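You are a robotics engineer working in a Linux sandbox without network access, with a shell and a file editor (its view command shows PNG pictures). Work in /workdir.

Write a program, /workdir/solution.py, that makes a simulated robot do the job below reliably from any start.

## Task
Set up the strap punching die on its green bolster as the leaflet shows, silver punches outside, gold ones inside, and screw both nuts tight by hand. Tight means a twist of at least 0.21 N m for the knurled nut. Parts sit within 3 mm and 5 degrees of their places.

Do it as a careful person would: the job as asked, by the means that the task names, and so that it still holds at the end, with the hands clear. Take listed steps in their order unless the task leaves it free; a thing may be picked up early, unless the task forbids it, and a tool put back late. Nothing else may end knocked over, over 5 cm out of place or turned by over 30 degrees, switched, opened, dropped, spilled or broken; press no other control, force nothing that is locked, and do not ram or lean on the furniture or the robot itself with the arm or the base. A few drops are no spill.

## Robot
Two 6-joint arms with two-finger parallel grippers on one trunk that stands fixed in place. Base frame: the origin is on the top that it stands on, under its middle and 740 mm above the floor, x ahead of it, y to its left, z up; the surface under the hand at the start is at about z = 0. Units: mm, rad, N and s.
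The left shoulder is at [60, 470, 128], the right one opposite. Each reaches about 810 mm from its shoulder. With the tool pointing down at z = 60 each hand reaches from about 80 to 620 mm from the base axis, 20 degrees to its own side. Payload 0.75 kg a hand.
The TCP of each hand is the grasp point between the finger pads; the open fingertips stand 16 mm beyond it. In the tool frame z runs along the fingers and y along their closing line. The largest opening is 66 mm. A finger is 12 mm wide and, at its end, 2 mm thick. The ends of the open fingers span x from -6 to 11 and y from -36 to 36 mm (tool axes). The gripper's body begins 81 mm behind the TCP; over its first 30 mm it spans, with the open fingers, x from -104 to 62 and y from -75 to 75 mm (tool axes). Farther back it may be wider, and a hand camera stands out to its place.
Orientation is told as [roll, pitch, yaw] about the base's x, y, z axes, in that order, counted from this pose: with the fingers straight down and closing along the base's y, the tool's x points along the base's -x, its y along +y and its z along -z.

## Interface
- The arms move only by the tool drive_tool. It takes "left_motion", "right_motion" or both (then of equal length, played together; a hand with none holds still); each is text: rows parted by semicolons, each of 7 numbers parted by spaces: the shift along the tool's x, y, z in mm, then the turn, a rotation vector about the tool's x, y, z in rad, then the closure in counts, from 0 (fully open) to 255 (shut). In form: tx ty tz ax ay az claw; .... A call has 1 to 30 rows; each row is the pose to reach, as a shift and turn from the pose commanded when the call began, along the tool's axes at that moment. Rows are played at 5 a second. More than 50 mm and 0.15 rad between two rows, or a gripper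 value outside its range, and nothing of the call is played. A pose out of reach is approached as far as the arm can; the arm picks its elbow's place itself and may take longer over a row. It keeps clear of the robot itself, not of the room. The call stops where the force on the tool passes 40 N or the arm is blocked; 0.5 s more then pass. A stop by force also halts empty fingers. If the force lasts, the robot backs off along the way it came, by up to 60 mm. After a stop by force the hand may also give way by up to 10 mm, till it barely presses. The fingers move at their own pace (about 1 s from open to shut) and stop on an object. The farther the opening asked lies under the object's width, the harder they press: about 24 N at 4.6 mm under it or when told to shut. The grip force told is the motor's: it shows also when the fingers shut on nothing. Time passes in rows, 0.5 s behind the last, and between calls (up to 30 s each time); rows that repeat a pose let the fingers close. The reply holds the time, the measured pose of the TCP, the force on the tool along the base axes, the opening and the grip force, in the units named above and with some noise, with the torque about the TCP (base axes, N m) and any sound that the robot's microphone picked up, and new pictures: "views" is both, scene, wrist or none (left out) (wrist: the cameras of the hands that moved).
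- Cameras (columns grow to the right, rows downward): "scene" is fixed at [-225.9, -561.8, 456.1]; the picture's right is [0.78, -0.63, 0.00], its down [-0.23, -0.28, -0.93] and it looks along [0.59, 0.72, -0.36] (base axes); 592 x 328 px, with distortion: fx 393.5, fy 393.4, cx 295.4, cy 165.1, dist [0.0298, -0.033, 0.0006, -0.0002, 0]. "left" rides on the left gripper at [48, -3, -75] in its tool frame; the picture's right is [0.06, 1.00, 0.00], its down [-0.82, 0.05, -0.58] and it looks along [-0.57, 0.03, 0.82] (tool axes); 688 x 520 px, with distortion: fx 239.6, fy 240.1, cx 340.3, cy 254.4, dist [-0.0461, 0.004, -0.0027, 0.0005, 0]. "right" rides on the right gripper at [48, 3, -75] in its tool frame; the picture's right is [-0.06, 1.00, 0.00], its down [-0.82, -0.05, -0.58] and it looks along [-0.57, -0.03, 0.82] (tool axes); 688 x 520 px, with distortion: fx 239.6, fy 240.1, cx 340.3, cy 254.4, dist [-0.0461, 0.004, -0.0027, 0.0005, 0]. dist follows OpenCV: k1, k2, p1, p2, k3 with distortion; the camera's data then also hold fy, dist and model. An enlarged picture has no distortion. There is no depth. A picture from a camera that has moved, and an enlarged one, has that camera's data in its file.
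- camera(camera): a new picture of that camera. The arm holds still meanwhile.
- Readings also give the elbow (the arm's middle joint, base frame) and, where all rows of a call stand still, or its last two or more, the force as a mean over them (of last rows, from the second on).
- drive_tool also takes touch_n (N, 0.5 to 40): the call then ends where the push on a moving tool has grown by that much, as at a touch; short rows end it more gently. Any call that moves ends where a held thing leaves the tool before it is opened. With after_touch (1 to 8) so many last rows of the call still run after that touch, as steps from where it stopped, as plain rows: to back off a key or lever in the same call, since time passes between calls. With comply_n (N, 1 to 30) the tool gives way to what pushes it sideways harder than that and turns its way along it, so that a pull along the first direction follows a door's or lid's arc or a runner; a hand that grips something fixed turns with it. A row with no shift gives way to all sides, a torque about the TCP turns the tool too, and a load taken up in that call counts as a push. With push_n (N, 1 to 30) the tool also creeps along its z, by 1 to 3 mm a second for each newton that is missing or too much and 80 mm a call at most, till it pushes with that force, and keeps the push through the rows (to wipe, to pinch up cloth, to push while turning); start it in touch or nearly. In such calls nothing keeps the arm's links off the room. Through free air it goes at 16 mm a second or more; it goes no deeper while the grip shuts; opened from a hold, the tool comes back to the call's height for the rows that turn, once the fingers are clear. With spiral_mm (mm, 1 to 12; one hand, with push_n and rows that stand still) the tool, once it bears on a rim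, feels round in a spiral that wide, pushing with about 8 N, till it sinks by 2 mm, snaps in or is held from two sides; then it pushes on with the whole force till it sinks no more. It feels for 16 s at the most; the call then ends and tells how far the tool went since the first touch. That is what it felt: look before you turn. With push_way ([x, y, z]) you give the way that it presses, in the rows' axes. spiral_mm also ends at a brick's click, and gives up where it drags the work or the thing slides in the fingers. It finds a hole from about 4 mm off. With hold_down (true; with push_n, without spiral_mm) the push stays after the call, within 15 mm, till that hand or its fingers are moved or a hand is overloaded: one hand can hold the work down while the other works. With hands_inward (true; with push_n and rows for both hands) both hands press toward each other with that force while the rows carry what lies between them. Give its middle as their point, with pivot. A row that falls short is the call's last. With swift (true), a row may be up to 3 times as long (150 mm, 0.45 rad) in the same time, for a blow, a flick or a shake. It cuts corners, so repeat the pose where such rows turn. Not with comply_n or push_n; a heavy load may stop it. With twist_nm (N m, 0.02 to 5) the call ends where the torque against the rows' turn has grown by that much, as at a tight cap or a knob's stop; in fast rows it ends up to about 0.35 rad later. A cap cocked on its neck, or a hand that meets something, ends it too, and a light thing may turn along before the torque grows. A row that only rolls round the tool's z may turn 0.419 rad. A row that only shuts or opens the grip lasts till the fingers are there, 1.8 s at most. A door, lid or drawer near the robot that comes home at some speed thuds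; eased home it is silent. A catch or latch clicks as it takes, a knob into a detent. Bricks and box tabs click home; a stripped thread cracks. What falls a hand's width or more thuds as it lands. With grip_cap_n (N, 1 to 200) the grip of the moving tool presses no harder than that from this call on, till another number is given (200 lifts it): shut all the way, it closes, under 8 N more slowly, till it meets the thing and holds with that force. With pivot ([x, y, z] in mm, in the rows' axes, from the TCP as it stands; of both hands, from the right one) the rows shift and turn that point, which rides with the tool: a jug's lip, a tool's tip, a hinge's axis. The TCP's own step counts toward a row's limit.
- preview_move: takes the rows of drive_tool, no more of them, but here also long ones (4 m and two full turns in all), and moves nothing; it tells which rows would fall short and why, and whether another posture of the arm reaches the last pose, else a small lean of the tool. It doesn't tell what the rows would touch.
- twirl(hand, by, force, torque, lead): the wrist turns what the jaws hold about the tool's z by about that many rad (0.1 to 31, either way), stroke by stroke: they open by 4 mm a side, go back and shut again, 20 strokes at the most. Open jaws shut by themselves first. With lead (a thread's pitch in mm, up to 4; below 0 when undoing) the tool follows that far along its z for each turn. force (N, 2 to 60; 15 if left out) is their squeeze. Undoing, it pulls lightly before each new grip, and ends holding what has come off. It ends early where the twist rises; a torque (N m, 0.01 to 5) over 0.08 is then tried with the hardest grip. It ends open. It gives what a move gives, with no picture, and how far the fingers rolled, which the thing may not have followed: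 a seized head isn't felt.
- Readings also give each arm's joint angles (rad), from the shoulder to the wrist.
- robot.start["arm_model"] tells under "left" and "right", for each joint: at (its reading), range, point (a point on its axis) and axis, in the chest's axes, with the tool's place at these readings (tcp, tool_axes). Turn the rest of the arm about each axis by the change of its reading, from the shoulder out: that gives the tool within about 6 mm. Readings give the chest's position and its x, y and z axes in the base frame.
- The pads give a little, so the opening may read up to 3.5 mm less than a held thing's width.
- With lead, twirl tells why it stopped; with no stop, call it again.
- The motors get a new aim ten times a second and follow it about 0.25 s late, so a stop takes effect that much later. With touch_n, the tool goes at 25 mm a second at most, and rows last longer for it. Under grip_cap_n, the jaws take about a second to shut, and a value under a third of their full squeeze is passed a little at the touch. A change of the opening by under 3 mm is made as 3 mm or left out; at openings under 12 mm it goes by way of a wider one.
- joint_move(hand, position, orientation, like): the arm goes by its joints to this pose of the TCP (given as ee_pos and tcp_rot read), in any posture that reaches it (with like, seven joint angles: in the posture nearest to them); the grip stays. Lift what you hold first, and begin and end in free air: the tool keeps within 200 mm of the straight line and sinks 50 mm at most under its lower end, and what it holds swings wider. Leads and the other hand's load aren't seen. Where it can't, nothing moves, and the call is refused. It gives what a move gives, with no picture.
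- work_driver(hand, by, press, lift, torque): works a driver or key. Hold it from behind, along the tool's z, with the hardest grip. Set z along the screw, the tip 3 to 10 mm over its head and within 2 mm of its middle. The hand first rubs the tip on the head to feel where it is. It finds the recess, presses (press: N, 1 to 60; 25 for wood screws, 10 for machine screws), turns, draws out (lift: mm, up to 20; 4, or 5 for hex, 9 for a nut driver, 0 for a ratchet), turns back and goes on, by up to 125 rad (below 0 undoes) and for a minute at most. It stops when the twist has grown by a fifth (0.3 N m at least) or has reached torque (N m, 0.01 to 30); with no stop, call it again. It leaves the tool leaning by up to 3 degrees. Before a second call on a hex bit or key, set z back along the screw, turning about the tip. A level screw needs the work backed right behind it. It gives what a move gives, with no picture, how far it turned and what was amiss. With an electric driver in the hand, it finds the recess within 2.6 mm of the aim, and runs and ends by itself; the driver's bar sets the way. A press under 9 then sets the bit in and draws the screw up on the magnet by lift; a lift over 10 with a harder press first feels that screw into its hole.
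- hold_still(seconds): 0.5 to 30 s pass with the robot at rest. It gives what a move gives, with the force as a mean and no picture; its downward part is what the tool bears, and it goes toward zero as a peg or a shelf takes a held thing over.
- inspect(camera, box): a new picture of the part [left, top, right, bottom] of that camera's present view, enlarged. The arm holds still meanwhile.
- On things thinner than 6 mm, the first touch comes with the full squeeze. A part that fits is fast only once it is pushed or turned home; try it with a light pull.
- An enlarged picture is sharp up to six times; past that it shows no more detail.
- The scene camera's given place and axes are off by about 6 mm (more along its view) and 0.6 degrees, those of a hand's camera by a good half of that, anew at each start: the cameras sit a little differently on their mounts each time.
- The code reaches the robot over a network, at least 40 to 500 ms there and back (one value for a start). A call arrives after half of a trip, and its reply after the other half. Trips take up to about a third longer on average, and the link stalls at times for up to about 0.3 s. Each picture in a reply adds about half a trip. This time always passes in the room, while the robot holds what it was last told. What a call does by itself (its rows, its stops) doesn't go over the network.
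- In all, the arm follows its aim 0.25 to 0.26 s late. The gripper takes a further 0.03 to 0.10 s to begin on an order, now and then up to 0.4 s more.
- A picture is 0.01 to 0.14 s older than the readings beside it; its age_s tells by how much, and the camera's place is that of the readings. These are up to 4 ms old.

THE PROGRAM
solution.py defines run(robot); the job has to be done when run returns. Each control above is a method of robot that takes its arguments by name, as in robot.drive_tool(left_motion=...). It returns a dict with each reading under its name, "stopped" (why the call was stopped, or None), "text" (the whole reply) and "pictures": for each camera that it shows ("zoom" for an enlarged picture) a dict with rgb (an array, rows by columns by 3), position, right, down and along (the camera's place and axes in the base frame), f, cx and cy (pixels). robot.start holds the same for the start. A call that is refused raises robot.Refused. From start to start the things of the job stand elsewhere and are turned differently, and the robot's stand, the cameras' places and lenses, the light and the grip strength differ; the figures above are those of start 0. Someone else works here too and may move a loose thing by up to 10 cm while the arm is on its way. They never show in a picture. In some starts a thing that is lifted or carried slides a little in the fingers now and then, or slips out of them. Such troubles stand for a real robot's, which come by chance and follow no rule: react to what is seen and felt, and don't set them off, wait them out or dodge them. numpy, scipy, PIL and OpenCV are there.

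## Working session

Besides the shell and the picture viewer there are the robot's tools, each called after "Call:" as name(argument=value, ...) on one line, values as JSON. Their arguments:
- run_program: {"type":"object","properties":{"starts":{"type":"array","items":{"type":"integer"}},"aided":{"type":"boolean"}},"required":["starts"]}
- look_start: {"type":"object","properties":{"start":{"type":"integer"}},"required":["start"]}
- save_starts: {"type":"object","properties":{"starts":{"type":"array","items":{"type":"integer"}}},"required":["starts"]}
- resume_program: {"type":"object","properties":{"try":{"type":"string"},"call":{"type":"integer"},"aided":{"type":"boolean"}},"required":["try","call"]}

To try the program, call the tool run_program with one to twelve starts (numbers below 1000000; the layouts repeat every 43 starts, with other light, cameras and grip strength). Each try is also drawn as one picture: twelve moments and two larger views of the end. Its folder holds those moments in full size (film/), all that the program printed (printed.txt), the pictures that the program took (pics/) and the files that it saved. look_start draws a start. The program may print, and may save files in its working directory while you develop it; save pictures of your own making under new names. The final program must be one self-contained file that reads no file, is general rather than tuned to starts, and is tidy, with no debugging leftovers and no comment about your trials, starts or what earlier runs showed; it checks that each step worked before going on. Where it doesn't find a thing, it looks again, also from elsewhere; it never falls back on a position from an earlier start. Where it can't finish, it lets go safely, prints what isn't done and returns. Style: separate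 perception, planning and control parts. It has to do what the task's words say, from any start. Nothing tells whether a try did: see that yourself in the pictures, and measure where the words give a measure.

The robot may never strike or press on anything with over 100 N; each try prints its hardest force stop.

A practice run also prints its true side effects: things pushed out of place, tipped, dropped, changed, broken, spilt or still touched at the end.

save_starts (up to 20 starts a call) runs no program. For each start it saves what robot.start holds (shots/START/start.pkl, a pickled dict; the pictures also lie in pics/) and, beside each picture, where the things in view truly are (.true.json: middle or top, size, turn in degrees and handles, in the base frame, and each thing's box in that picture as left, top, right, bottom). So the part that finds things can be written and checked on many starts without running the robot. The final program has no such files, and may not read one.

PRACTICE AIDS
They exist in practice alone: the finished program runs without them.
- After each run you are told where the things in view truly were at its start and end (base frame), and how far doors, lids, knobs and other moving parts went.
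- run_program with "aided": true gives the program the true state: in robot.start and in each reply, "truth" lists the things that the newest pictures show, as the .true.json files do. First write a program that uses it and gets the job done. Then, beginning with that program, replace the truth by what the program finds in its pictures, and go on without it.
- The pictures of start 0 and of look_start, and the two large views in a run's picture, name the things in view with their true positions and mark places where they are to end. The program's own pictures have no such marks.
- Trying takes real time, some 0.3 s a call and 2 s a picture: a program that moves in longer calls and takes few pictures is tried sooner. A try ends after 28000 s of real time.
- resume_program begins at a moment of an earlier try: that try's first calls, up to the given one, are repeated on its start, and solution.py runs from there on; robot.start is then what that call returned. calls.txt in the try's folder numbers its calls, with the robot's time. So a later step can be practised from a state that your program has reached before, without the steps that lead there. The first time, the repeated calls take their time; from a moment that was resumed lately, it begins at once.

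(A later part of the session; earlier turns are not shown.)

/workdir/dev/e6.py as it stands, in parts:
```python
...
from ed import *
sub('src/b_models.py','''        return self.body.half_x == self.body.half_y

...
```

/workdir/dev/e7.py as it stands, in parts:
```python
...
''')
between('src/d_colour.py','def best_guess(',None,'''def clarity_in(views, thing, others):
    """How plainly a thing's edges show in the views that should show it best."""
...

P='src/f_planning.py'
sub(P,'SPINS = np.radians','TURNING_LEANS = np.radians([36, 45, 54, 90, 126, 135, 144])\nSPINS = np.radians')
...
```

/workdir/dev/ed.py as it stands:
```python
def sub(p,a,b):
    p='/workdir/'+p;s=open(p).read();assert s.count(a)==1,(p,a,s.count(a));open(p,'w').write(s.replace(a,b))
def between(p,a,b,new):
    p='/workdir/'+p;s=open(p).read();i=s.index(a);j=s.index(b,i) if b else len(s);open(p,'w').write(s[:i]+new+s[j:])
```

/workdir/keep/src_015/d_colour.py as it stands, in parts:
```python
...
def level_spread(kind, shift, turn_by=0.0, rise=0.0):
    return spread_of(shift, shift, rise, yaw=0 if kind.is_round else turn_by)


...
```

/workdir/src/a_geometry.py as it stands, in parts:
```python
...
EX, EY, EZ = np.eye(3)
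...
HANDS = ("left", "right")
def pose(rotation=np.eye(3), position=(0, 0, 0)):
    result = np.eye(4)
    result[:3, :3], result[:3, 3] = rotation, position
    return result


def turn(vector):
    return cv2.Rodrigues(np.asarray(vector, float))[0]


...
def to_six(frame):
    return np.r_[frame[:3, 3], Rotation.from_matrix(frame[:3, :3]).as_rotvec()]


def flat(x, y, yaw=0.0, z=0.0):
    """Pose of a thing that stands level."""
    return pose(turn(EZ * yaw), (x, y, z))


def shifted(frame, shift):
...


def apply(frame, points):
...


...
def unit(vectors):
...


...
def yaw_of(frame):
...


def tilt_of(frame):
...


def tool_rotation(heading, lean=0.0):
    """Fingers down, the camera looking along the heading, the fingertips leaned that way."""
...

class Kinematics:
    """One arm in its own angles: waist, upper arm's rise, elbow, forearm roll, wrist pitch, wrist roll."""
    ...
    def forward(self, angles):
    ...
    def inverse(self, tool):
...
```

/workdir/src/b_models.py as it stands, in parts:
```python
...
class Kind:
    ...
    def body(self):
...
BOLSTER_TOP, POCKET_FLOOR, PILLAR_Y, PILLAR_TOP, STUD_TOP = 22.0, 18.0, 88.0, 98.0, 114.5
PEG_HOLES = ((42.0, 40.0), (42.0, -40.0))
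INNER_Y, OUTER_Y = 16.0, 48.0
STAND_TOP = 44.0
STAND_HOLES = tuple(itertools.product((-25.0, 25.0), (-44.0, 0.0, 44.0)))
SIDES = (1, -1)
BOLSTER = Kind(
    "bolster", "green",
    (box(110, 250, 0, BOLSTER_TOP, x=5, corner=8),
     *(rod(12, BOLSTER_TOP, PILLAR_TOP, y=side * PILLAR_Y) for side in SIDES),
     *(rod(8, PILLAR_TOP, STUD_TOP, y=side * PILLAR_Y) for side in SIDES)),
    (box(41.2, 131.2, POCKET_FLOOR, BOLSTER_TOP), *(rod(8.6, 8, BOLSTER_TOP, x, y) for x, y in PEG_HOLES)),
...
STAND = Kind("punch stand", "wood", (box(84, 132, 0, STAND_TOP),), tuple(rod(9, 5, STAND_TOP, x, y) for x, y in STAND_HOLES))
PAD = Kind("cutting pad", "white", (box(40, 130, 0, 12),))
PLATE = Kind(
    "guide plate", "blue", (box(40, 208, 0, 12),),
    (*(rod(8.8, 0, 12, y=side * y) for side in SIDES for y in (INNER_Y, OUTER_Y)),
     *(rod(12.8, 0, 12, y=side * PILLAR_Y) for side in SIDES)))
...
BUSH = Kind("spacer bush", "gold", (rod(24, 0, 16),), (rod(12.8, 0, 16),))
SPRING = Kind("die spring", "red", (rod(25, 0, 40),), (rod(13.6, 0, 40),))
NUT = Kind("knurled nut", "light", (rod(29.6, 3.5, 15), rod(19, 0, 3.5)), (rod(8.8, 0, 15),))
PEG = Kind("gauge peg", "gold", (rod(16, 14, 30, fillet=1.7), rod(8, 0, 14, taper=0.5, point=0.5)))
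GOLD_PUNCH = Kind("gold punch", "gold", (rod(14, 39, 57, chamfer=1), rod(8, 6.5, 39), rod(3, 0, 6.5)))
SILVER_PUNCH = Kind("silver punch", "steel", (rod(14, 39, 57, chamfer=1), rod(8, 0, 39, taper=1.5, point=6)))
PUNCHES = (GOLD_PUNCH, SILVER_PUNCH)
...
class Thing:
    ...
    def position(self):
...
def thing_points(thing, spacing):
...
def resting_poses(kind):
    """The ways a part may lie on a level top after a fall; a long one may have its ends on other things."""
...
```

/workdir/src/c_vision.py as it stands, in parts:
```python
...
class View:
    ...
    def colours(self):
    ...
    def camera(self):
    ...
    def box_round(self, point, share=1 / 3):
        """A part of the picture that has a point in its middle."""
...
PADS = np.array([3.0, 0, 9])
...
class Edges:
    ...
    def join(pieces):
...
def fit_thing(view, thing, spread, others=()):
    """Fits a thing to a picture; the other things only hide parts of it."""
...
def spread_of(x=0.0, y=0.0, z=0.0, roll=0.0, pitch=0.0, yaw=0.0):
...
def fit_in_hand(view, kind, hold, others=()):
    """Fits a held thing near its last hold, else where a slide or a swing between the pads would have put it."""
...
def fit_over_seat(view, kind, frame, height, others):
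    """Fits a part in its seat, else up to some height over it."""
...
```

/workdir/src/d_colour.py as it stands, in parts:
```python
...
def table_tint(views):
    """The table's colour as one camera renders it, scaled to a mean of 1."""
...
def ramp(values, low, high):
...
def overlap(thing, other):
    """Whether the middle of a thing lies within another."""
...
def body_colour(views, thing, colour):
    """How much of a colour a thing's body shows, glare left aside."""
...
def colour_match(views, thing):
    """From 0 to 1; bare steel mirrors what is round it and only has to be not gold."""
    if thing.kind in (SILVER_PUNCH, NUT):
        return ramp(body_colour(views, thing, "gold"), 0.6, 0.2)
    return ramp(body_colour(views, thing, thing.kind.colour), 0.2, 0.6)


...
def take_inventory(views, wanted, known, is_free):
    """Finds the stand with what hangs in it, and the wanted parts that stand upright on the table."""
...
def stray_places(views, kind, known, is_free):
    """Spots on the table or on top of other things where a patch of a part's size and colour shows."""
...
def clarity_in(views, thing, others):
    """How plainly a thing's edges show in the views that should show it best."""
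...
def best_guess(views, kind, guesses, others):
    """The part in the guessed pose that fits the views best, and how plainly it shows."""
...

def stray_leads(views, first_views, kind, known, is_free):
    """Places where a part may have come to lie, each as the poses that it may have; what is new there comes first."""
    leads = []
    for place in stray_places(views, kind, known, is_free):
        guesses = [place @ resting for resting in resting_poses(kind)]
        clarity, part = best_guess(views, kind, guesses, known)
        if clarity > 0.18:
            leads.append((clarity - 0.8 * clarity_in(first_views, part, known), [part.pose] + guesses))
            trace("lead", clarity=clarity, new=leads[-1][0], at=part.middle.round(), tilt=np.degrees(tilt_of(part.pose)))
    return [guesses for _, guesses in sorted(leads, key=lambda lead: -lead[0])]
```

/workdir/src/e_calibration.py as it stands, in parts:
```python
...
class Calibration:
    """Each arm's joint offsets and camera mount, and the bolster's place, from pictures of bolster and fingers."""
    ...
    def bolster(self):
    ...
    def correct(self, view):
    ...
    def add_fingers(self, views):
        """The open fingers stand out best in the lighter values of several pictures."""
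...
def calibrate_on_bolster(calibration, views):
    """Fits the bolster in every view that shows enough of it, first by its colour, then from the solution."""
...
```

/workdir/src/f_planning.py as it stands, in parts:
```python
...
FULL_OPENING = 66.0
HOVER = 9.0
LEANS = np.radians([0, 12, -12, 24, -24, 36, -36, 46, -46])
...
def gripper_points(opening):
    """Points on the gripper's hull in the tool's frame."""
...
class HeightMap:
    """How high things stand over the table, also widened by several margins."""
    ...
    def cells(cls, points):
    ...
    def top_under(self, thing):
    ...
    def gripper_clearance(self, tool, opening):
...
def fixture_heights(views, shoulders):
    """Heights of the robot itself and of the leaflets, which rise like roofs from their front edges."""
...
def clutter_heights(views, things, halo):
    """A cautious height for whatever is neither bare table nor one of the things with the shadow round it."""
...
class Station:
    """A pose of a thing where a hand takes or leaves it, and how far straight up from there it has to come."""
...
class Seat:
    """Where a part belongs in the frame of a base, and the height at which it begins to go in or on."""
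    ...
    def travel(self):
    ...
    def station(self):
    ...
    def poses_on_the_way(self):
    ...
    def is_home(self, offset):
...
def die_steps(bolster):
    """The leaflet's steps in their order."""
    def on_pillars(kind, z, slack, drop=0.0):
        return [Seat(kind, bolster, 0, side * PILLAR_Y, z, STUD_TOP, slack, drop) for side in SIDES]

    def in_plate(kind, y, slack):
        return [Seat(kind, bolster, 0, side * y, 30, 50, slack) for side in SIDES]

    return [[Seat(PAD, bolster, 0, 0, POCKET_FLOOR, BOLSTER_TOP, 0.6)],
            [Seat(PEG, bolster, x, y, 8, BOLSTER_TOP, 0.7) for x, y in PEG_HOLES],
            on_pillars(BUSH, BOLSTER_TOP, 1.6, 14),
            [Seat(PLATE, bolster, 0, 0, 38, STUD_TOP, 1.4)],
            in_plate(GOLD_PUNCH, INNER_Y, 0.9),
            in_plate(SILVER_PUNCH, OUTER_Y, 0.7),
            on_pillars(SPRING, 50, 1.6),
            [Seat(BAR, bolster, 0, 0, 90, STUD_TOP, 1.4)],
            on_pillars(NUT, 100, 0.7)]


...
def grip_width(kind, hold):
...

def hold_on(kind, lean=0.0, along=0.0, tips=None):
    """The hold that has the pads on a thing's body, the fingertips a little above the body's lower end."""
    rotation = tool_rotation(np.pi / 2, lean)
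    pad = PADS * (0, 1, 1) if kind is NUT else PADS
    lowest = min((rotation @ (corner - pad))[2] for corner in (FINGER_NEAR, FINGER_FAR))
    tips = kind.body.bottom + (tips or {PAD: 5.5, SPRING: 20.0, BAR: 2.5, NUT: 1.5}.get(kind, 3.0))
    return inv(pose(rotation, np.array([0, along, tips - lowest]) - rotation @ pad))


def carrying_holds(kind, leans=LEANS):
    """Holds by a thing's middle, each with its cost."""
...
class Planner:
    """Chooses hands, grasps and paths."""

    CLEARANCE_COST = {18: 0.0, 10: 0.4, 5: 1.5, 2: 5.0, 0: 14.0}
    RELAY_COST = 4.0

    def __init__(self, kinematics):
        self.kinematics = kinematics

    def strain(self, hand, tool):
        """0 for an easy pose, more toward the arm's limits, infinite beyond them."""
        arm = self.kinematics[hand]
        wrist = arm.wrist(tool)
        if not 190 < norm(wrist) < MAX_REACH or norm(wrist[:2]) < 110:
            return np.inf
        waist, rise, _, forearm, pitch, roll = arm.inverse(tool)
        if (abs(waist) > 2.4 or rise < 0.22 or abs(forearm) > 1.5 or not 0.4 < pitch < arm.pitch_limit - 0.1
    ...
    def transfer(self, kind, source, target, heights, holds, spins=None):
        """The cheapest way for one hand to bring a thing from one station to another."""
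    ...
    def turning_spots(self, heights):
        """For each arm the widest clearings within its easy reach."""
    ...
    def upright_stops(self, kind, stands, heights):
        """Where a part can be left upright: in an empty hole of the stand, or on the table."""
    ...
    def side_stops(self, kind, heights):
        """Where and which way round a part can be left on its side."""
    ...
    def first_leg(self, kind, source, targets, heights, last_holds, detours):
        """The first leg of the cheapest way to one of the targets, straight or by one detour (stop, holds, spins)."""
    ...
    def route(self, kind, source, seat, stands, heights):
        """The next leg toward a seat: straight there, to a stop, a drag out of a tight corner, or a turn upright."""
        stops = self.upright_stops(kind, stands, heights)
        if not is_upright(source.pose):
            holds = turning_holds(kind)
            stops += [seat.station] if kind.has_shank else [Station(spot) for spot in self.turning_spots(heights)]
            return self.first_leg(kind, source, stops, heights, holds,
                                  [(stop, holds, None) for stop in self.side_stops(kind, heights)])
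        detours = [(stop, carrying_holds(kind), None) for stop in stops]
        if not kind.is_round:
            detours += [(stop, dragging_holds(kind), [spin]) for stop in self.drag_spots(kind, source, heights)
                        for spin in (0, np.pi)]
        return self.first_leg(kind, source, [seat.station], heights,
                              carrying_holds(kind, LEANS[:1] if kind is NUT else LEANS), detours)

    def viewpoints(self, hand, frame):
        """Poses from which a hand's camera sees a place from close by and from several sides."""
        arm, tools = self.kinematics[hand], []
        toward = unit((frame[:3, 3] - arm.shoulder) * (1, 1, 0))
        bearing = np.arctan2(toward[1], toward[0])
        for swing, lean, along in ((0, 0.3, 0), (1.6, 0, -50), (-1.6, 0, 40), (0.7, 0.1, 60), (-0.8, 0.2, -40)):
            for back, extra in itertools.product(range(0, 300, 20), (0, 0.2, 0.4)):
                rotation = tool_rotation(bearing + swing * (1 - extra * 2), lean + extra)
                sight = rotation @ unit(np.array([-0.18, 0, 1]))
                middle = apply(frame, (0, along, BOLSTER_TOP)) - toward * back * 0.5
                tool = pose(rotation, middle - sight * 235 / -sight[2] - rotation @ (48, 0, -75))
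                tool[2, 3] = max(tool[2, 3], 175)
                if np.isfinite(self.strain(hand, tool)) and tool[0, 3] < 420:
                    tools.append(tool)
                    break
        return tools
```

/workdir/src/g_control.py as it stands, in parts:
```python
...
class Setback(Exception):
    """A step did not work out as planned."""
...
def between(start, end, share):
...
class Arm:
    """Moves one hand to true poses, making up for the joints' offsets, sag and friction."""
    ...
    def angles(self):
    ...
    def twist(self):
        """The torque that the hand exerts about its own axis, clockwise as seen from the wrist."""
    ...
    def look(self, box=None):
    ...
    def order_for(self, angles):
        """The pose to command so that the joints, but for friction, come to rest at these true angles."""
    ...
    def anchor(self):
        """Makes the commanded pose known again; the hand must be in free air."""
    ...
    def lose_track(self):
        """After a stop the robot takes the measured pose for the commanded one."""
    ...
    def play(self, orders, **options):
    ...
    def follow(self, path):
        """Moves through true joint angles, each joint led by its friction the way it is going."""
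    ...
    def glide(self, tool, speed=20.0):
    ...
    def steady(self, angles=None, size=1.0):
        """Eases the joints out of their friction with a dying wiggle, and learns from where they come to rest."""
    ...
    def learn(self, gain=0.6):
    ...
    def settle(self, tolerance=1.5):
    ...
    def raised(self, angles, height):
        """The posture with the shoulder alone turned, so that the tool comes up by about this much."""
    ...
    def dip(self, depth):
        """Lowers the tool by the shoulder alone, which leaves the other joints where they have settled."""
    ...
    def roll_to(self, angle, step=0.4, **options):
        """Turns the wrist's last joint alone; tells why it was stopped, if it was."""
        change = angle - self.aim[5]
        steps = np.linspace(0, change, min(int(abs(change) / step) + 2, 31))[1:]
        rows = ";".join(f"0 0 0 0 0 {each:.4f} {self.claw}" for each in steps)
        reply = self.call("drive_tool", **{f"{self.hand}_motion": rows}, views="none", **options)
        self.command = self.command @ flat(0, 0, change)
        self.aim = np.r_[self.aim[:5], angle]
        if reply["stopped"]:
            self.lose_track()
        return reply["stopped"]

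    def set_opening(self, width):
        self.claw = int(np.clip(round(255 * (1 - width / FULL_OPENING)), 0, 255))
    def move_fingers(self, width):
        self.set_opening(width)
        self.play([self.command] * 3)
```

```bash
cd /workdir && cat > dev/e8.py <<'E'
exec(open('/workdir/dev/ed.py').read())
# colour part
sub('src/d_colour.py','''    return ramp(body_colour(views, thing, thing.kind.colour), 0.2, 0.6)
''','''    return ramp(body_colour(views, thing, "plain" if thing.kind is PAD else thing.kind.colour), 0.2, 0.6)


def least_clarity(kind):
    """How plainly a part's edges have to show for it to count as being there."""
    return {PAD: 0.42, PLATE: 0.5, GOLD_PUNCH: 0.22, SILVER_PUNCH: 0.22}.get(kind, 0.3)
''')
between('src/d_colour.py','def stray_leads',None,'''def stray_leads(views, first_views, kind, known, is_free):
    """Places where a part may have come to lie, each as the poses that it may have; what is new there comes first."""
    finds = []
    for place in stray_places(views, kind, known, is_free):
        guesses = [place @ resting for resting in resting_poses(kind)]
        clarity, part = best_guess(views, kind, guesses, known)
        if clarity > 0.18 and not any(overlap(part, other) for other in known):
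            finds.append((clarity - 0.8 * clarity_in(first_views, part, known), part, guesses))
            trace("lead", clarity=float(clarity), new=float(finds[-1][0]), at=part.middle.round(), tilt=np.degrees(tilt_of(part.pose)))
    leads = {}
    for _, part, guesses in sorted(finds, key=lambda find: -find[0]):
        first = next((other for other in leads if norm(other.middle - part.middle) < 30), part)
        leads.setdefault(first, []).extend([part.pose, *guesses])
    return list(leads.values())


def poses_like(part):
    """A part's pose, and the other ways that it might rest in the same place."""
    place = flat(*part.middle[:2], yaw_of(part.pose), thing_points(part, 4.0)[:, 2].min())
    return [part.pose] + [place @ resting for resting in resting_poses(part.kind)]
''')
# planning
sub('src/f_planning.py','on_pillars(NUT, 100, 0.7)]','on_pillars(NUT, 100, 0.7, 7)]')
sub('src/f_planning.py','''def hold_on(kind''','''def squared_up(kind, hold):
    """The hold once the closing pads have centred a thing and turned it parallel to them."""
    axis = hold[:3, 2 if kind.is_round else 0]
    swing = turn(np.cross(axis, unit(axis * ((1, 0, 1) if kind.is_round else EY))))
    hold = pose(swing, PADS) @ pose(position=-PADS) @ hold
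    return shifted(hold, -EY * hold[1, 3])


def hold_on(kind''')
sub('src/f_planning.py','''        return self.first_leg(kind, source, [seat.station], heights,
                              carrying_holds(kind, LEANS[:1] if kind is NUT else LEANS), detours)
''','''        return self.first_leg(kind, source, [seat.station], heights, carrying_holds(kind), detours)

    def screwing_stance(self, source, heights):
        """A hand straight above a nut on its stud, or None."""
        return self.transfer(NUT, source, source, heights, carrying_holds(NUT, LEANS[:1])).take

    def places_aside(self, hand, kind, hold, stops, heights):
        """The stops where a hand can leave what it holds, the easiest first."""
        stances = [(self.stance(hand, kind, stop, hold, heights, False), stop) for stop in stops]
        return [stop for stance, stop in sorted((pair for pair in stances if pair[0]), key=lambda pair: pair[0].cost)]

    def survey_poses(self, hand, variant):
        """Poses from which a hand's camera sees its half of the table; each variant looks from other sides."""
        side, tools = SIDES[HANDS.index(hand)], []
        heading, shift = self.SURVEY_VARIANTS[variant % len(self.SURVEY_VARIANTS)]
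        for *place, lean in self.SURVEY:
            usual = pose(tool_rotation(0, lean), np.multiply(place, (1, side, 1)))
            other = pose(tool_rotation(heading * side, lean), np.add(place, shift) * (1, side, 1))
            tools.append(other if np.isfinite(self.strain(hand, other)) else usual)
        return tools
''')
sub('src/f_planning.py','''    RELAY_COST = 4.0
''','''    RELAY_COST = 4.0
    SURVEY = ((230, 390, 250, -0.2), (400, 370, 250, 0.2), (350, 150, 250, 0.45), (370, 130, 250, 0),
              (220, 130, 250, -0.05), (160, 170, 240, -0.4))
    SURVEY_VARIANTS = ((0, (0, 0, 0)), (-0.6, (-20, -45, -35)), (0.55, (-15, 50, -30)))
''')
sub('src/f_planning.py','''    def viewpoints(self, hand, frame):''','''    def nearer_hand(self, point):
        return min(HANDS, key=lambda hand: norm(self.kinematics[hand].shoulder - point))

    def viewpoints(self, hand, frame):''')
# control
sub('src/g_control.py','''        if reply["stopped"]:
            self.lose_track()
        return reply["stopped"]
''','''        if reply["stopped"]:
            self.aim[5], self.command = self.angles[5], self.read_tool
            self.play([self.order_for(self.aim)])
        return reply["stopped"]
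''')
sub('src/g_control.py','''        self.play([self.command] * 3)
''','''        self.play([self.command] * 3)


class Hands:
    """Lets one arm work while the other stands aside."""

    def __init__(self, arms, scene):
        self.arms, self.scene, self.working = arms, scene, None

    def park(self, arm):
        arm.set_opening(FULL_OPENING)
        arm.travel(pose(tool_rotation(0), (260, 440 * SIDES[HANDS.index(arm.hand)], 260)), self.scene.heights())

    def use(self, hand):
        if self.working and self.working.hand != hand:
            self.park(self.working)
        self.working = self.arms[hand]
        return self.working

    def go(self, hand, tool):
        """Brings an open hand to a pose."""
        arm = self.use(hand)
        arm.set_opening(FULL_OPENING)
        arm.travel(tool, self.scene.heights())
        return arm
''')
E
python3 dev/e8.py && git -C /workdir status 2>/dev/null | head -1; mv src/h_job.py keep/h_job_old.py
cat > src/h_scout.py <<'E'
# ======================================================================================
# Looking for things
# ======================================================================================


class Scene:
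    """What is where."""

    def __init__(self):
        self.bolster = Thing(BOLSTER, np.eye(4))
        self.steps = die_steps(self.bolster)
        self.things = []
        self.fixtures = self.background = None

    @property
    def seats(self):
        return [seat for step in self.steps for seat in step]

    @property
    def fixed(self):
        return [self.bolster] + [seat.part for seat in self.seats if seat.part]

    def loose(self, kind):
        return [thing for thing in self.things if thing.kind is kind and thing not in self.fixed]

    def others(self, part):
        return [thing for thing in self.things if thing is not part]

    def is_free(self, points):
        return self.fixtures[HeightMap.cells(points)] < 20

    def heights(self, without=None):
        return HeightMap(self.background, self.others(without)) if self.things else None

    def source(self, part):
        """The station where a part is now."""
        lowest = thing_points(part, 4.0)[:, 2].min()
        return Station(part.pose, max(35, self.heights(part).top_under(part) + 10 - lowest))

    def take_stock(self, views):
        wanted = [seat.kind for seat in self.seats if not seat.part]
        self.things = self.fixed + take_inventory(views, wanted, self.fixed, self.is_free)
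        self.map_clutter(views)

    def map_clutter(self, views, halo=9.0):
        self.background = np.maximum(self.fixtures, clutter_heights(views, self.things, halo))


class Scout:
    """Takes the hands' cameras round the table and keeps the scene up to date."""

    CLOSE_LOOKS, MOST_LEADS, SURE, FAIR = 3, 5, 0.42, 0.3

    def __init__(self, hands, planner, calibration, scene):
        self.hands, self.planner, self.calibration, self.scene = hands, planner, calibration, scene
        self.first_views = []

    def look_around(self, hand, variant):
        return [self.hands.go(hand, tool).look() for tool in self.planner.survey_poses(hand, variant)]

    def first_look(self, arm, variant):
        """Looks round, and learns from that how the camera sits on the hand and renders colours."""
        views = self.look_around(arm.hand, variant)
        self.calibration.add_fingers(views)
        arm.tint = table_tint([self.calibration.correct(view) for view in views])
        for view in views:
            view.tint = arm.tint
        return views

    def get_bearings(self):
        """Finds the bolster, calibrates both arms on it and takes stock of the table."""
        arms = self.hands.arms.values()
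        for arm in arms:
            arm.anchor()
            self.hands.park(arm)
        for variant in range(len(self.planner.SURVEY_VARIANTS)):
            views = [view for arm in arms for view in self.first_look(arm, variant)]
            if calibrate_on_bolster(self.calibration, views):
                break
        else:
            raise Setback("the bolster was not found")
        for hand in HANDS[::-1]:
            views += [self.hands.go(hand, tool).look() for tool in self.planner.viewpoints(hand, self.calibration.bolster)]
        calibrate_on_bolster(self.calibration, views)
        self.first_views = views
        self.scene.bolster.pose = self.calibration.bolster
        self.scene.fixtures = fixture_heights(views, [arm.kinematics.shoulder for arm in arms])
        self.scene.take_stock(views)
        trace("survey", views=views)

    def examine(self, kind, guesses, known):
        """Looks at a place from several sides; gives how plainly a part shows in one of the poses, and that part."""
        middle, heights, views = Thing(kind, guesses[0]).middle, self.scene.heights(), []
        hand = self.planner.nearer_hand(middle)
        for tool in self.planner.viewpoints(hand, pose(position=middle - EZ * BOLSTER_TOP)):
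            if len(views) < self.CLOSE_LOOKS and heights.gripper_clearance(tool, FULL_OPENING) >= 10:
                arm = self.hands.go(hand, tool)
                view = arm.look()
                views.append(arm.look(view.box_round(middle, 0.5)) if kind.is_round else view)
        clarity, part = best_guess(views, kind, guesses, known)
        for view in views: trace("exam", view=view, things=[part] if part else [], others=known, clarity=float(clarity), at=part and part.middle, tilt=part and np.degrees(tilt_of(part.pose)))
        return clarity, part

    def leads(self, views, seats, expected, known):
        """Where the parts of some seats may be: where they seem to stand, in their seats, or fallen somewhere."""
        yield from (poses_like(part) for part in expected)
        yield from (seat.poses_on_the_way() for seat in seats)
        yield from stray_leads(views, self.first_views, seats[0].kind, known, self.scene.is_free)[:self.MOST_LEADS]

    def search(self, seats, attempt):
        """Takes stock anew, and makes sure of the parts for some open seats."""
        scene, kind = self.scene, seats[0].kind
        views = [view for hand in sorted(HANDS, key=lambda hand: hand != self.hands.working.hand)
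                 for view in self.look_around(hand, attempt)]
        scene.take_stock(views)
        trace("survey", views=views)
        expected = scene.loose(kind)
        known, finds = [thing for thing in scene.things if thing not in expected], []
        for guesses in self.leads(views, seats, expected, known):
            clarity, part = self.examine(kind, guesses, known)
            if clarity > self.FAIR and not any(overlap(part, other) for other in known):
                finds = distinct([*finds, (clarity, part)])
            if sum(clarity > self.SURE for clarity, _ in finds) >= len(seats):
                break
        parts = [part for _, part in finds[:len(seats)]]
        scene.things = known + parts
        scene.map_clutter(views, 9 + 6 * attempt)
        for seat, part in itertools.product(seats, parts):
            if kind is not NUT and seat.is_home(inv(seat.frame()) @ part.pose):
                seat.part, part.pose = part, seat.frame()
E
cat > src/i_handler.py <<'E'
# ======================================================================================
# Handling parts
# ======================================================================================


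class Handler:
    """Takes, carries, fits and screws on parts, watching them through the hand's camera."""

    ENLARGED = (PEG, *PUNCHES, BUSH, SPRING)
    STROKE, PITCH = 2.8, 1.25
    FULL_TWIST, LEAST_TWIST = 0.33, 0.28

    def __init__(self, hands, planner, scene):
        self.hands, self.planner, self.scene = hands, planner, scene
        self.part = self.hold = self.origin = None

    @property
    def arm(self):
        return self.hands.working

    def closer_look(self, view, kind, point):
        return self.arm.look(view.box_round(point)) if kind in self.ENLARGED else view

    # ---- taking and carrying ---------------------------------------------------------

    def sight(self, part, shift, before=0.0):
        """Corrects a loose part's place from a new picture, in which it has to show about as plainly as before."""
        kind, view = part.kind, self.arm.look()
        fit = fit_thing(view, part, level_spread(part, shift, shift / (30 if kind.is_round else 100), 1.2), self.scene.things)
        trace("pick", view=view, things=[Thing(part.kind, fit.pose)], others=self.scene.things, support=fit.support, clarity=float(fit.clarity), moved=fit.pose[:3, 3] - part.position)
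        if fit.clarity < max(least_clarity(kind), 0.62 * before):
            raise Setback(f"the {kind.name} is not where it was")
        part.pose = shifted(fit.pose, EZ * (part.position[2] - fit.pose[2, 3]))
        return fit

    def reach_for(self, part, stance):
        """Brings the open fingers down round a part; gives the pose aimed at and the part's pose as seen from there."""
        grip = inv(part.pose) @ stance.tool
        arm = self.hands.go(stance.hand, shifted(stance.tool, EZ * 70))
        fit = self.sight(part, 4)
        arm.set_opening(stance.opening)
        arm.glide(shifted(part.pose @ grip, EZ * 30))
        arm.settle()
        fit = self.sight(part, 1.5, fit.clarity)
        tool = fit.pose @ grip
        arm.glide(tool, 12)
        trace("down", miss=arm.tool[:3, 3] - tool[:3, 3])
        return tool, self.sight(part, 1.5, fit.clarity).pose

    def grasp(self, part, stance):
        tool, seen = self.reach_for(part, stance)
        self.arm.move_fingers(0)
        trace("grip", opening=self.arm.opening, miss=self.arm.tool[:3, 3] - tool[:3, 3])
        self.part, self.origin = part, part.pose
        self.hold = squared_up(part.kind, inv(self.arm.tool) @ seen)
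        if not self.holding():
            self.part = None
            raise Setback(f"the fingers did not close on the {part.kind.name}")
        return tool

    def grips(self, kind, hold):
        return abs(self.arm.opening - grip_width(kind, hold) + 1.2) < 3

    def holding(self):
        return self.part is not None and self.grips(self.part.kind, self.hold)

    def check_hold(self):
        """Finds how the part sits in the hand now; returns a whole picture of that moment."""
        kind, view = self.part.kind, self.arm.look()
        if not self.holding():
            raise Setback(f"the {kind.name} has slipped out of the fingers")
        close = self.closer_look(view, kind, apply(view.tool @ self.hold, EZ * kind.body.top / 2))
        fit = fit_in_hand(close, kind, self.hold, self.scene.others(self.part))
        hold = inv(close.tool) @ fit.pose
        trace("hand", view=close, things=[Thing(kind, fit.pose)], support=fit.support, sought=fit.sought, hold=None,
              change=to_six(pose(position=-PADS) @ hold @ inv(self.hold) @ pose(position=PADS)) * [1, 1, 1, 57, 57, 57])
        if fit.support > 0.4:
            self.hold = hold
        self.part.pose = view.tool @ self.hold
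        return view

    def pick_up(self, part, stance):
        rise = self.scene.source(part).rise
        tool = self.grasp(part, stance)
        self.arm.glide(shifted(tool, EZ * rise), 10)
        self.check_hold()

    def carry_over(self, station, height):
        """Carries the part to above a station, in a stance that suits the way it sits in the hand."""
        kind, heights = self.part.kind, self.scene.heights(self.part)
        stances = (self.planner.stance(self.arm.hand, kind, replace(station, drop=station.drop + extra), self.hold, heights, False)
                   for extra in (0, 2, 4, 7))
        stance = next(filter(None, stances), None)
        if stance is None:
            raise Setback(f"the {kind.name} sits too askew in the hand")
        self.arm.travel(shifted(stance.tool, EZ * height), heights, thing_points(Thing(kind, self.hold), 8.0))
        return stance

    def tool_for(self, frame, stance):
        """The tool's pose that brings the held part to a pose, as near to the stance as the part's symmetry allows."""
        planned = inv(frame) @ stance.tool @ self.hold
        spin = np.arctan2(planned[1, 0] - planned[0, 1], planned[0, 0] + planned[1, 1])
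        spin = spin if self.part.kind.is_round else np.pi * round(spin / np.pi)
        return frame @ flat(0, 0, spin) @ inv(self.hold)

    def has_swung(self, stance):
        return norm(to_six(inv(stance.hold) @ self.hold) / (8, 8, 8, 0.1, 0.1, 1)) > 1

    def release(self, opening, rise=45.0):
        self.arm.move_fingers(opening)
        self.part = None
        self.arm.glide(shifted(self.arm.tool, EZ * rise), 15)

    def leave_near(self, station, opening):
        self.part.pose = shifted(station.pose, (self.arm.tool @ self.hold - station.pose)[:3, 3] * (1, 1, 0))
        self.release(opening)

    def set_down(self, station):
        for _ in range(3):
            stance = self.carry_over(station, 20)
            self.check_hold()
            if not self.has_swung(stance):
                break
        self.arm.glide(shifted(self.tool_for(station.pose, stance), EZ * (stance.drop - 3)), 6)
        self.leave_near(station, stance.opening)

    def drag(self, part, leg):
        tool = self.grasp(part, leg.take)
        self.arm.glide(shifted(tool, leg.leave.tool[:3, 3] - leg.take.tool[:3, 3] + EZ), 6)
        self.leave_near(leg.end, leg.leave.opening)

    def deliver(self, station):
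        if station.seat:
            self.insert(station.seat)
        else:
            self.set_down(station)

    # ---- fitting parts ---------------------------------------------------------------

    def seat_in_view(self, view, seat):
        """The seat's pose as this view has it; a punch goes by the guide plate."""
        things = self.scene.things
        base = fit_thing(view, seat.base, spread_of(1, 1, 0.8, 0.003, 0.003, 0.004), things).pose
        shown = [Thing(seat.base.kind, base)]
        if seat.base.kind is BOLSTER and seat.kind in PUNCHES:
            plate = fit_thing(view, Thing(PLATE, base @ flat(0, 0, 0, PLATE_HEIGHT)), spread_of(0.7, 0.7, yaw=0.006),
                              [thing for thing in things if thing.kind is not PLATE])
            base = plate.pose @ flat(0, 0, 0, -PLATE_HEIGHT)
            shown.append(Thing(PLATE, plate.pose))
        trace("seat", view=view, things=shown, others=things, off=seat.frame(base)[:3, 3] - seat.frame()[:3, 3])
        return seat.frame(base)

    def hover(self, tool):
        self.arm.steady(self.arm.raised(self.arm.kinematics.inverse(tool), HOVER))

    def line_up(self, seat, stance, aim_off):
        """Hovers until the part, lowered by the shoulder alone, would meet its seat's entry; False if it swings."""
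        arm, kind = self.arm, seat.kind
        for attempt in range(8):
            frame = self.seat_in_view(self.check_hold(), seat)
            if self.has_swung(stance):
                return False
            entry = frame @ flat(*aim_off, 0, seat.travel)
            goal = self.tool_for(entry, stance)
            landing = arm.kinematics.forward(arm.raised(arm.angles, entry[2, 3] - self.part.position[2]))
            miss = to_six(inv(goal @ self.hold) @ landing @ self.hold)
            error = norm(miss[:2]) + (0 if kind.is_round else abs(miss[5]) * kind.body.half_y * 0.7)
            trace("line", error=error, miss=miss * [1, 1, 1, 57, 57, 57], dq=(arm.aim - arm.angles) * 1000)
            if error < seat.slack * (1 + 0.1 * attempt) and norm(miss[3:5]) < 0.03:
                break
            arm.learn(0.4)
            self.hover(goal)
        return True

    def try_entry(self, seat):
        """Dips the part toward its seat; gives the seat's pose if it has gone in, else how far beside it it landed."""
        arm, above = self.arm, self.arm.aim
        for extra in (HOVER + 7, 6):
            arm.dip(extra)
            frame = self.seat_in_view(self.check_hold(), seat)
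            offset = inv(frame) @ self.part.pose
            depth = seat.depth(offset)
            trace("dip", depth=-99.0 if depth is None else depth, at=offset[:3, 3], tilt=np.degrees(tilt_of(offset)), force=arm.reading[arm.hand + "_force"])
            if depth is None:
                break
            if depth > 2.5:
                return frame, None
        arm.follow([(arm.aim + above) / 2, above])
        arm.steady()
        return None, offset[:2, 3]

    def enter(self, seat):
        """Starts the held part into its seat; gives the stance and the seat's pose.

        Each miss shifts the aim the other way, and later tries also feel round the spot.
        """
        stance, aim_off = None, np.zeros(2)
        for attempt in range(9):
            if stance is None or self.has_swung(stance):
                stance = self.carry_over(seat.station, seat.station.rise + 3)
                self.hover(shifted(stance.tool, EZ * seat.travel))
                self.arm.learn()
                self.arm.steady()
            feeler = turn(EZ * 2.4 * attempt)[:2, 0] * (attempt >= 3)
            if self.line_up(seat, stance, aim_off + feeler):
                frame, miss = self.try_entry(seat)
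                if miss is None:
                    return stance, frame
                aim_off = np.clip(aim_off - 0.7 * np.clip(miss - feeler, -1.5, 1.5), -2, 2)
        raise Setback(f"the {seat.kind.name} would not go into place")

    def insert(self, seat):
        stance, frame = self.enter(seat)
        tool = self.tool_for(shifted(frame, EZ * (stance.drop - 3)), stance)
        self.arm.glide(tool, 8)
        trace("home", miss=self.arm.tool[:3, 3] - tool[:3, 3], force=self.arm.reading[self.arm.hand + "_force"])
        self.part.pose = shifted(seat.frame(), EZ * seat.drop * (seat.kind is NUT))
        self.release(stance.opening, max(45, seat.travel))

    def confirm(self, seat, part):
        """Takes a part for seated once it shows there."""
        self.arm.move_fingers(FULL_OPENING)
        kind, view = part.kind, self.arm.look()
        frame = self.seat_in_view(view, seat)
        view = self.closer_look(view, kind, apply(frame, EZ * kind.body.top))
        fit = fit_over_seat(view, kind, frame, seat.travel, self.scene.others(part))
        trace("check", view=view, things=[Thing(kind, fit.pose)], others=self.scene.things, support=fit.support, clarity=float(fit.clarity),
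              off=to_six(inv(frame) @ fit.pose) * [1, 1, 1, 57, 57, 57])
        if fit.clarity < least_clarity(kind) or not seat.is_home(inv(frame) @ fit.pose):
            raise Setback(f"the {kind.name} does not show in its place")
        seat.part, part.pose = part, seat.frame()

    # ---- screwing --------------------------------------------------------------------

    def regrip(self, nut, seat):
        """Opens, turns back, centres the hand on the nut and grips it again; gives the nut's height over its seat."""
        arm, hold = self.arm, hold_on(NUT)
        arm.move_fingers(grip_width(NUT, hold) + 20)
        if norm((arm.tool - nut.pose)[:2, 3]) > 7 or arm.roll_to(-self.STROKE):
            raise Setback("the hand has got off the knurled nut")
        view = arm.look()
        frame = self.seat_in_view(view, seat)
        guess = Thing(NUT, shifted(frame, EZ * (nut.position[2] - frame[2, 3] - 1)))
        fit = fit_thing(view, guess, spread_of(0.4, 0.4, 2, 0.01, 0.01), self.scene.others(nut))
        trace("nut", view=view, things=[Thing(NUT, fit.pose)], support=fit.support, at=fit.pose[:3, 3] - frame[:3, 3])
        if fit.support < 0.45:
            raise Setback("the knurled nut has not stayed on its stud")
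        gap = np.clip(fit.pose[2, 3] - frame[2, 3], 0, seat.travel)
        nut.pose = flat(*fit.pose[:2, 3], yaw_of(arm.kinematics.forward(arm.aim) @ hold), frame[2, 3] + gap)
        goal = nut.pose @ inv(hold)
        for _ in range(3):
            trace("miss", miss=(goal - arm.tool)[:3, 3])
            if norm((goal - arm.tool)[:3, 3] * (1, 1, 0.6)) < 1.3:
                break
            arm.steady(arm.kinematics.inverse(goal))
            arm.learn(0.4)
        arm.move_fingers(0)
        if not self.grips(NUT, hold):
            raise Setback("the fingers did not close on the knurled nut")
        return gap

    def tighten(self):
        """Turns on in small steps until the wrist holds the full twist or something gives; gives the greatest twist."""
        arm, greatest = self.arm, 0.0
        for _ in range(12):
            arm.roll_to(arm.aim[5] + 0.015)
            trace("twist", twist=arm.twist, lag=(arm.aim[5] - arm.angles[5]) * 1000, roll=arm.angles[5] * 1000, at=arm.tool[:3, 3], w=arm.opening)
            greatest = max(greatest, arm.twist)
            if greatest >= self.FULL_TWIST or arm.twist < greatest - 0.1:
                break
        return greatest

    def screw_down(self, nut, seat, stance):
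        """Runs a nut that sits on its stud down stroke by stroke, and tightens it."""
        self.reach_for(nut, stance)
        arm, stopped, twists = self.arm, None, []
        for _ in range(30):
            gap = self.regrip(nut, seat)
            if stopped:
                twists.append(self.tighten())
                if max(twists) >= (self.FULL_TWIST if len(twists) < 5 else self.LEAST_TWIST):
                    self.release(grip_width(NUT, stance.hold) + 20)
                    arm.anchor()
                    return
            else:
                arm.dip(self.PITCH * (2.5 if gap > 5 else 1))
            stopped = arm.roll_to(self.STROKE, 0.4 if gap > 4 else 0.19, twist_nm=0.15)
            trace("stroke", stopped=stopped, roll=arm.angles[5], at=arm.tool[:3, 3], twist=arm.twist)
        raise Setback("the knurled nut would not come tight")

    # ---- getting out of trouble ------------------------------------------------------

    def lift_clear(self, rise):
        """Straight up from wherever the hand has come to rest."""
        self.arm.lose_track()
        self.arm.glide(shifted(self.arm.tool, EZ * rise), 10)
        self.arm.anchor()

    def put_aside(self, choice):
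        """Leaves the held part in one of the easiest places, another for each choice."""
        part, kind, planner = self.part, self.part.kind, self.planner
        part.pose = self.arm.tool @ self.hold
        self.lift_clear(self.scene.source(part).rise)
        self.check_hold()
        heights = self.scene.heights(part)
        stops = planner.upright_stops(kind, self.scene.loose(STAND), heights)
        stops += planner.side_stops(kind, heights) if kind.is_round else [Station(self.origin)]
        stops = planner.places_aside(self.arm.hand, kind, self.hold, stops, heights)[:3]
        if stops and choice < 4:
            self.deliver(stops[choice % len(stops)])
        else:
            self.lay_down()

    def lay_down(self):
        """Lowers the held part onto a clear patch of the table just as it hangs, and lets go."""
        arm, part = self.arm, self.part
        heights = self.scene.heights(part)
        load = thing_points(Thing(part.kind, self.hold), 4.0)
        lowest = apply(arm.tool, np.vstack([load, gripper_points(FULL_OPENING)]))[:, 2].min()
        spots = self.planner.turning_spots(heights) if part.kind.is_round else [self.origin]
        shift = min((spot[:3, 3] - part.middle for spot in spots), key=norm, default=np.zeros(3))
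        tool = shifted(arm.tool, np.r_[shift[:2], 1 - lowest])
        arm.travel(shifted(tool, EZ * 20), heights, load)
        arm.glide(tool, 6)
        self.release(min(arm.opening + 12, FULL_OPENING))

    def free_hand(self, choice):
        """Ends with the working hand empty and in free air."""
        if self.holding():
            self.put_aside(choice)
        self.part = None
        self.arm.move_fingers(min(self.arm.opening + 14, FULL_OPENING))
        self.lift_clear(np.clip(190 - self.arm.tool[2, 3], 1, 70))
E
cat > src/j_job.py <<'E'
# ======================================================================================
# The job
# ======================================================================================


def trace(*a, **k):
    pass


class Job:
    """Works through the leaflet's steps, looking round anew after each setback."""

    MOST_SETBACKS, MOST_ACTIONS = 8, 26

    def __init__(self, robot):
        start = robot.start
        kinematics = {hand: Kinematics(start["arm_model"][hand], start["chest position"]) for hand in HANDS}
        calibration = Calibration(kinematics)
        self.scene, self.planner = Scene(), Planner(kinematics)
        self.hands = Hands({hand: Arm(robot, hand, kinematics[hand], calibration) for hand in HANDS}, self.scene)
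        self.scout = Scout(self.hands, self.planner, calibration, self.scene)
        self.handler = Handler(self.hands, self.planner, self.scene)

    def next_leg(self, parts, seats):
        """The part, its seat and the leg to begin with, from the cheapest way of dealing parts to seats."""
        scene = self.scene
        legs = {(part, seat): self.planner.route(part.kind, scene.source(part), seat, scene.loose(STAND), scene.heights(part))
                for part in parts for seat in seats}
        pairs = min((list(zip(parts, order)) for order in itertools.permutations(seats)),
                    key=lambda pairs: sum(min(legs[pair].cost, 1e3) for pair in pairs))
        part, seat = min(pairs, key=lambda pair: legs[pair].cost)
        return part, seat, legs[part, seat]

    def screw_on(self, nut, seat):
        stance = self.planner.screwing_stance(self.scene.source(nut), self.scene.heights(nut))
        trace("plan", kind="screw nut", y=seat.y, cost=stance.cost if stance else 99.0, how=stance and stance.hand)
        if stance is None:
            raise Setback("the knurled nut cannot be reached on its stud")
        self.handler.screw_down(nut, seat, stance)
        self.handler.confirm(seat, nut)

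    def advance(self, seats):
        """Brings a part one leg nearer to one of the open seats."""
        kind = seats[0].kind
        parts = self.scene.loose(kind)
        if not parts:
            raise Setback(f"no {kind.name} was found")
        for part, seat in itertools.product(parts, seats):
            if kind is NUT and (seat.depth(inv(seat.frame()) @ part.pose) or 0) > 2.5:
                return self.screw_on(part, seat)
        part, seat, leg = self.next_leg(parts, seats)
        trace("plan", kind=part.kind.name, y=seat.y, cost=leg.cost, to=leg.end and leg.end.pose[:3, 3], drag=leg.dragged, tilts=leg.end and np.degrees([tilt_of(part.pose), tilt_of(leg.end.pose)]).round(),
              how=leg.take and (leg.take.hand, int(np.degrees(np.arccos(-leg.take.tool[2, 2])))))
        if leg.take is None:
            raise Setback(f"the {kind.name} cannot be reached")
        if leg.dragged:
            return self.handler.drag(part, leg)
        self.handler.pick_up(part, leg.take)
        self.handler.deliver(leg.end)
        if leg.end.seat is seat and kind is not NUT:
            self.handler.confirm(seat, part)

    def complete(self, step):
        setbacks, troubled = 0, False
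        for _ in range(self.MOST_ACTIONS):
            seats = [seat for seat in step if seat.part is None]
            if not seats:
                return
            try:
                if troubled:
                    self.handler.free_hand(setbacks - 1)
                    self.scout.search(seats, setbacks - 1)
                else:
                    self.advance(seats)
                troubled = False
            except Setback as setback:
                print(f"Setback: {setback}")
                trace("setback", what=str(setback))
                setbacks, troubled = setbacks + 1, True
                if setbacks > self.MOST_SETBACKS:
                    break
        if any(seat.part is None for seat in step):
            raise Setback(f"the {step[0].kind.name} could not be fitted")

    def stand_down(self):
        """Lets go of whatever is held and takes the hand clear."""
        for choice in range(6 if self.hands.working else 0):
            try:
                self.handler.free_hand(choice)
                return self.hands.park(self.hands.working)
            except Setback as setback:
                print(f"Setback: {setback}")

    def assemble(self):
        for step in self.scene.steps:
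            self.complete(step)
        self.hands.park(self.hands.working)

    def run(self):
        try:
            self.scout.get_bearings()
            self.assemble()
            print("The die is set up and both nuts are tight.")
        except Setback as setback:
            self.stand_down()
            undone = ", ".join(seat.kind.name for seat in self.scene.seats if seat.part is None)
            print(f"Stopped: {setback}. Not done: {undone or 'taking the hand clear'}.")


def run(robot):
    Job(robot).run()
E
python3 - <<'E'
exec(open('/workdir/dev/ed.py').read())
sub('src/b_models.py','INNER_Y, OUTER_Y = 16.0, 48.0\n','INNER_Y, OUTER_Y, PLATE_HEIGHT = 16.0, 48.0, 38.0\n')
sub('src/f_planning.py','Seat(PLATE, bolster, 0, 0, 38, STUD_TOP','Seat(PLATE, bolster, 0, 0, PLATE_HEIGHT, STUD_TOP')
sub('src/d_colour.py','''def poses_like''','''def distinct(finds):
    """Of (clarity, part) pairs, the plainest first, those whose parts are not just a plainer one found again."""
    kept = []
    for clarity, part in sorted(finds, key=lambda find: -find[0]):
        if all(norm(part.middle - other.middle) > 1.6 * part.kind.body.half_x for _, other in kept):
            kept.append((clarity, part))
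    return kept


def poses_like''')
E
```

```text
(no output)
```

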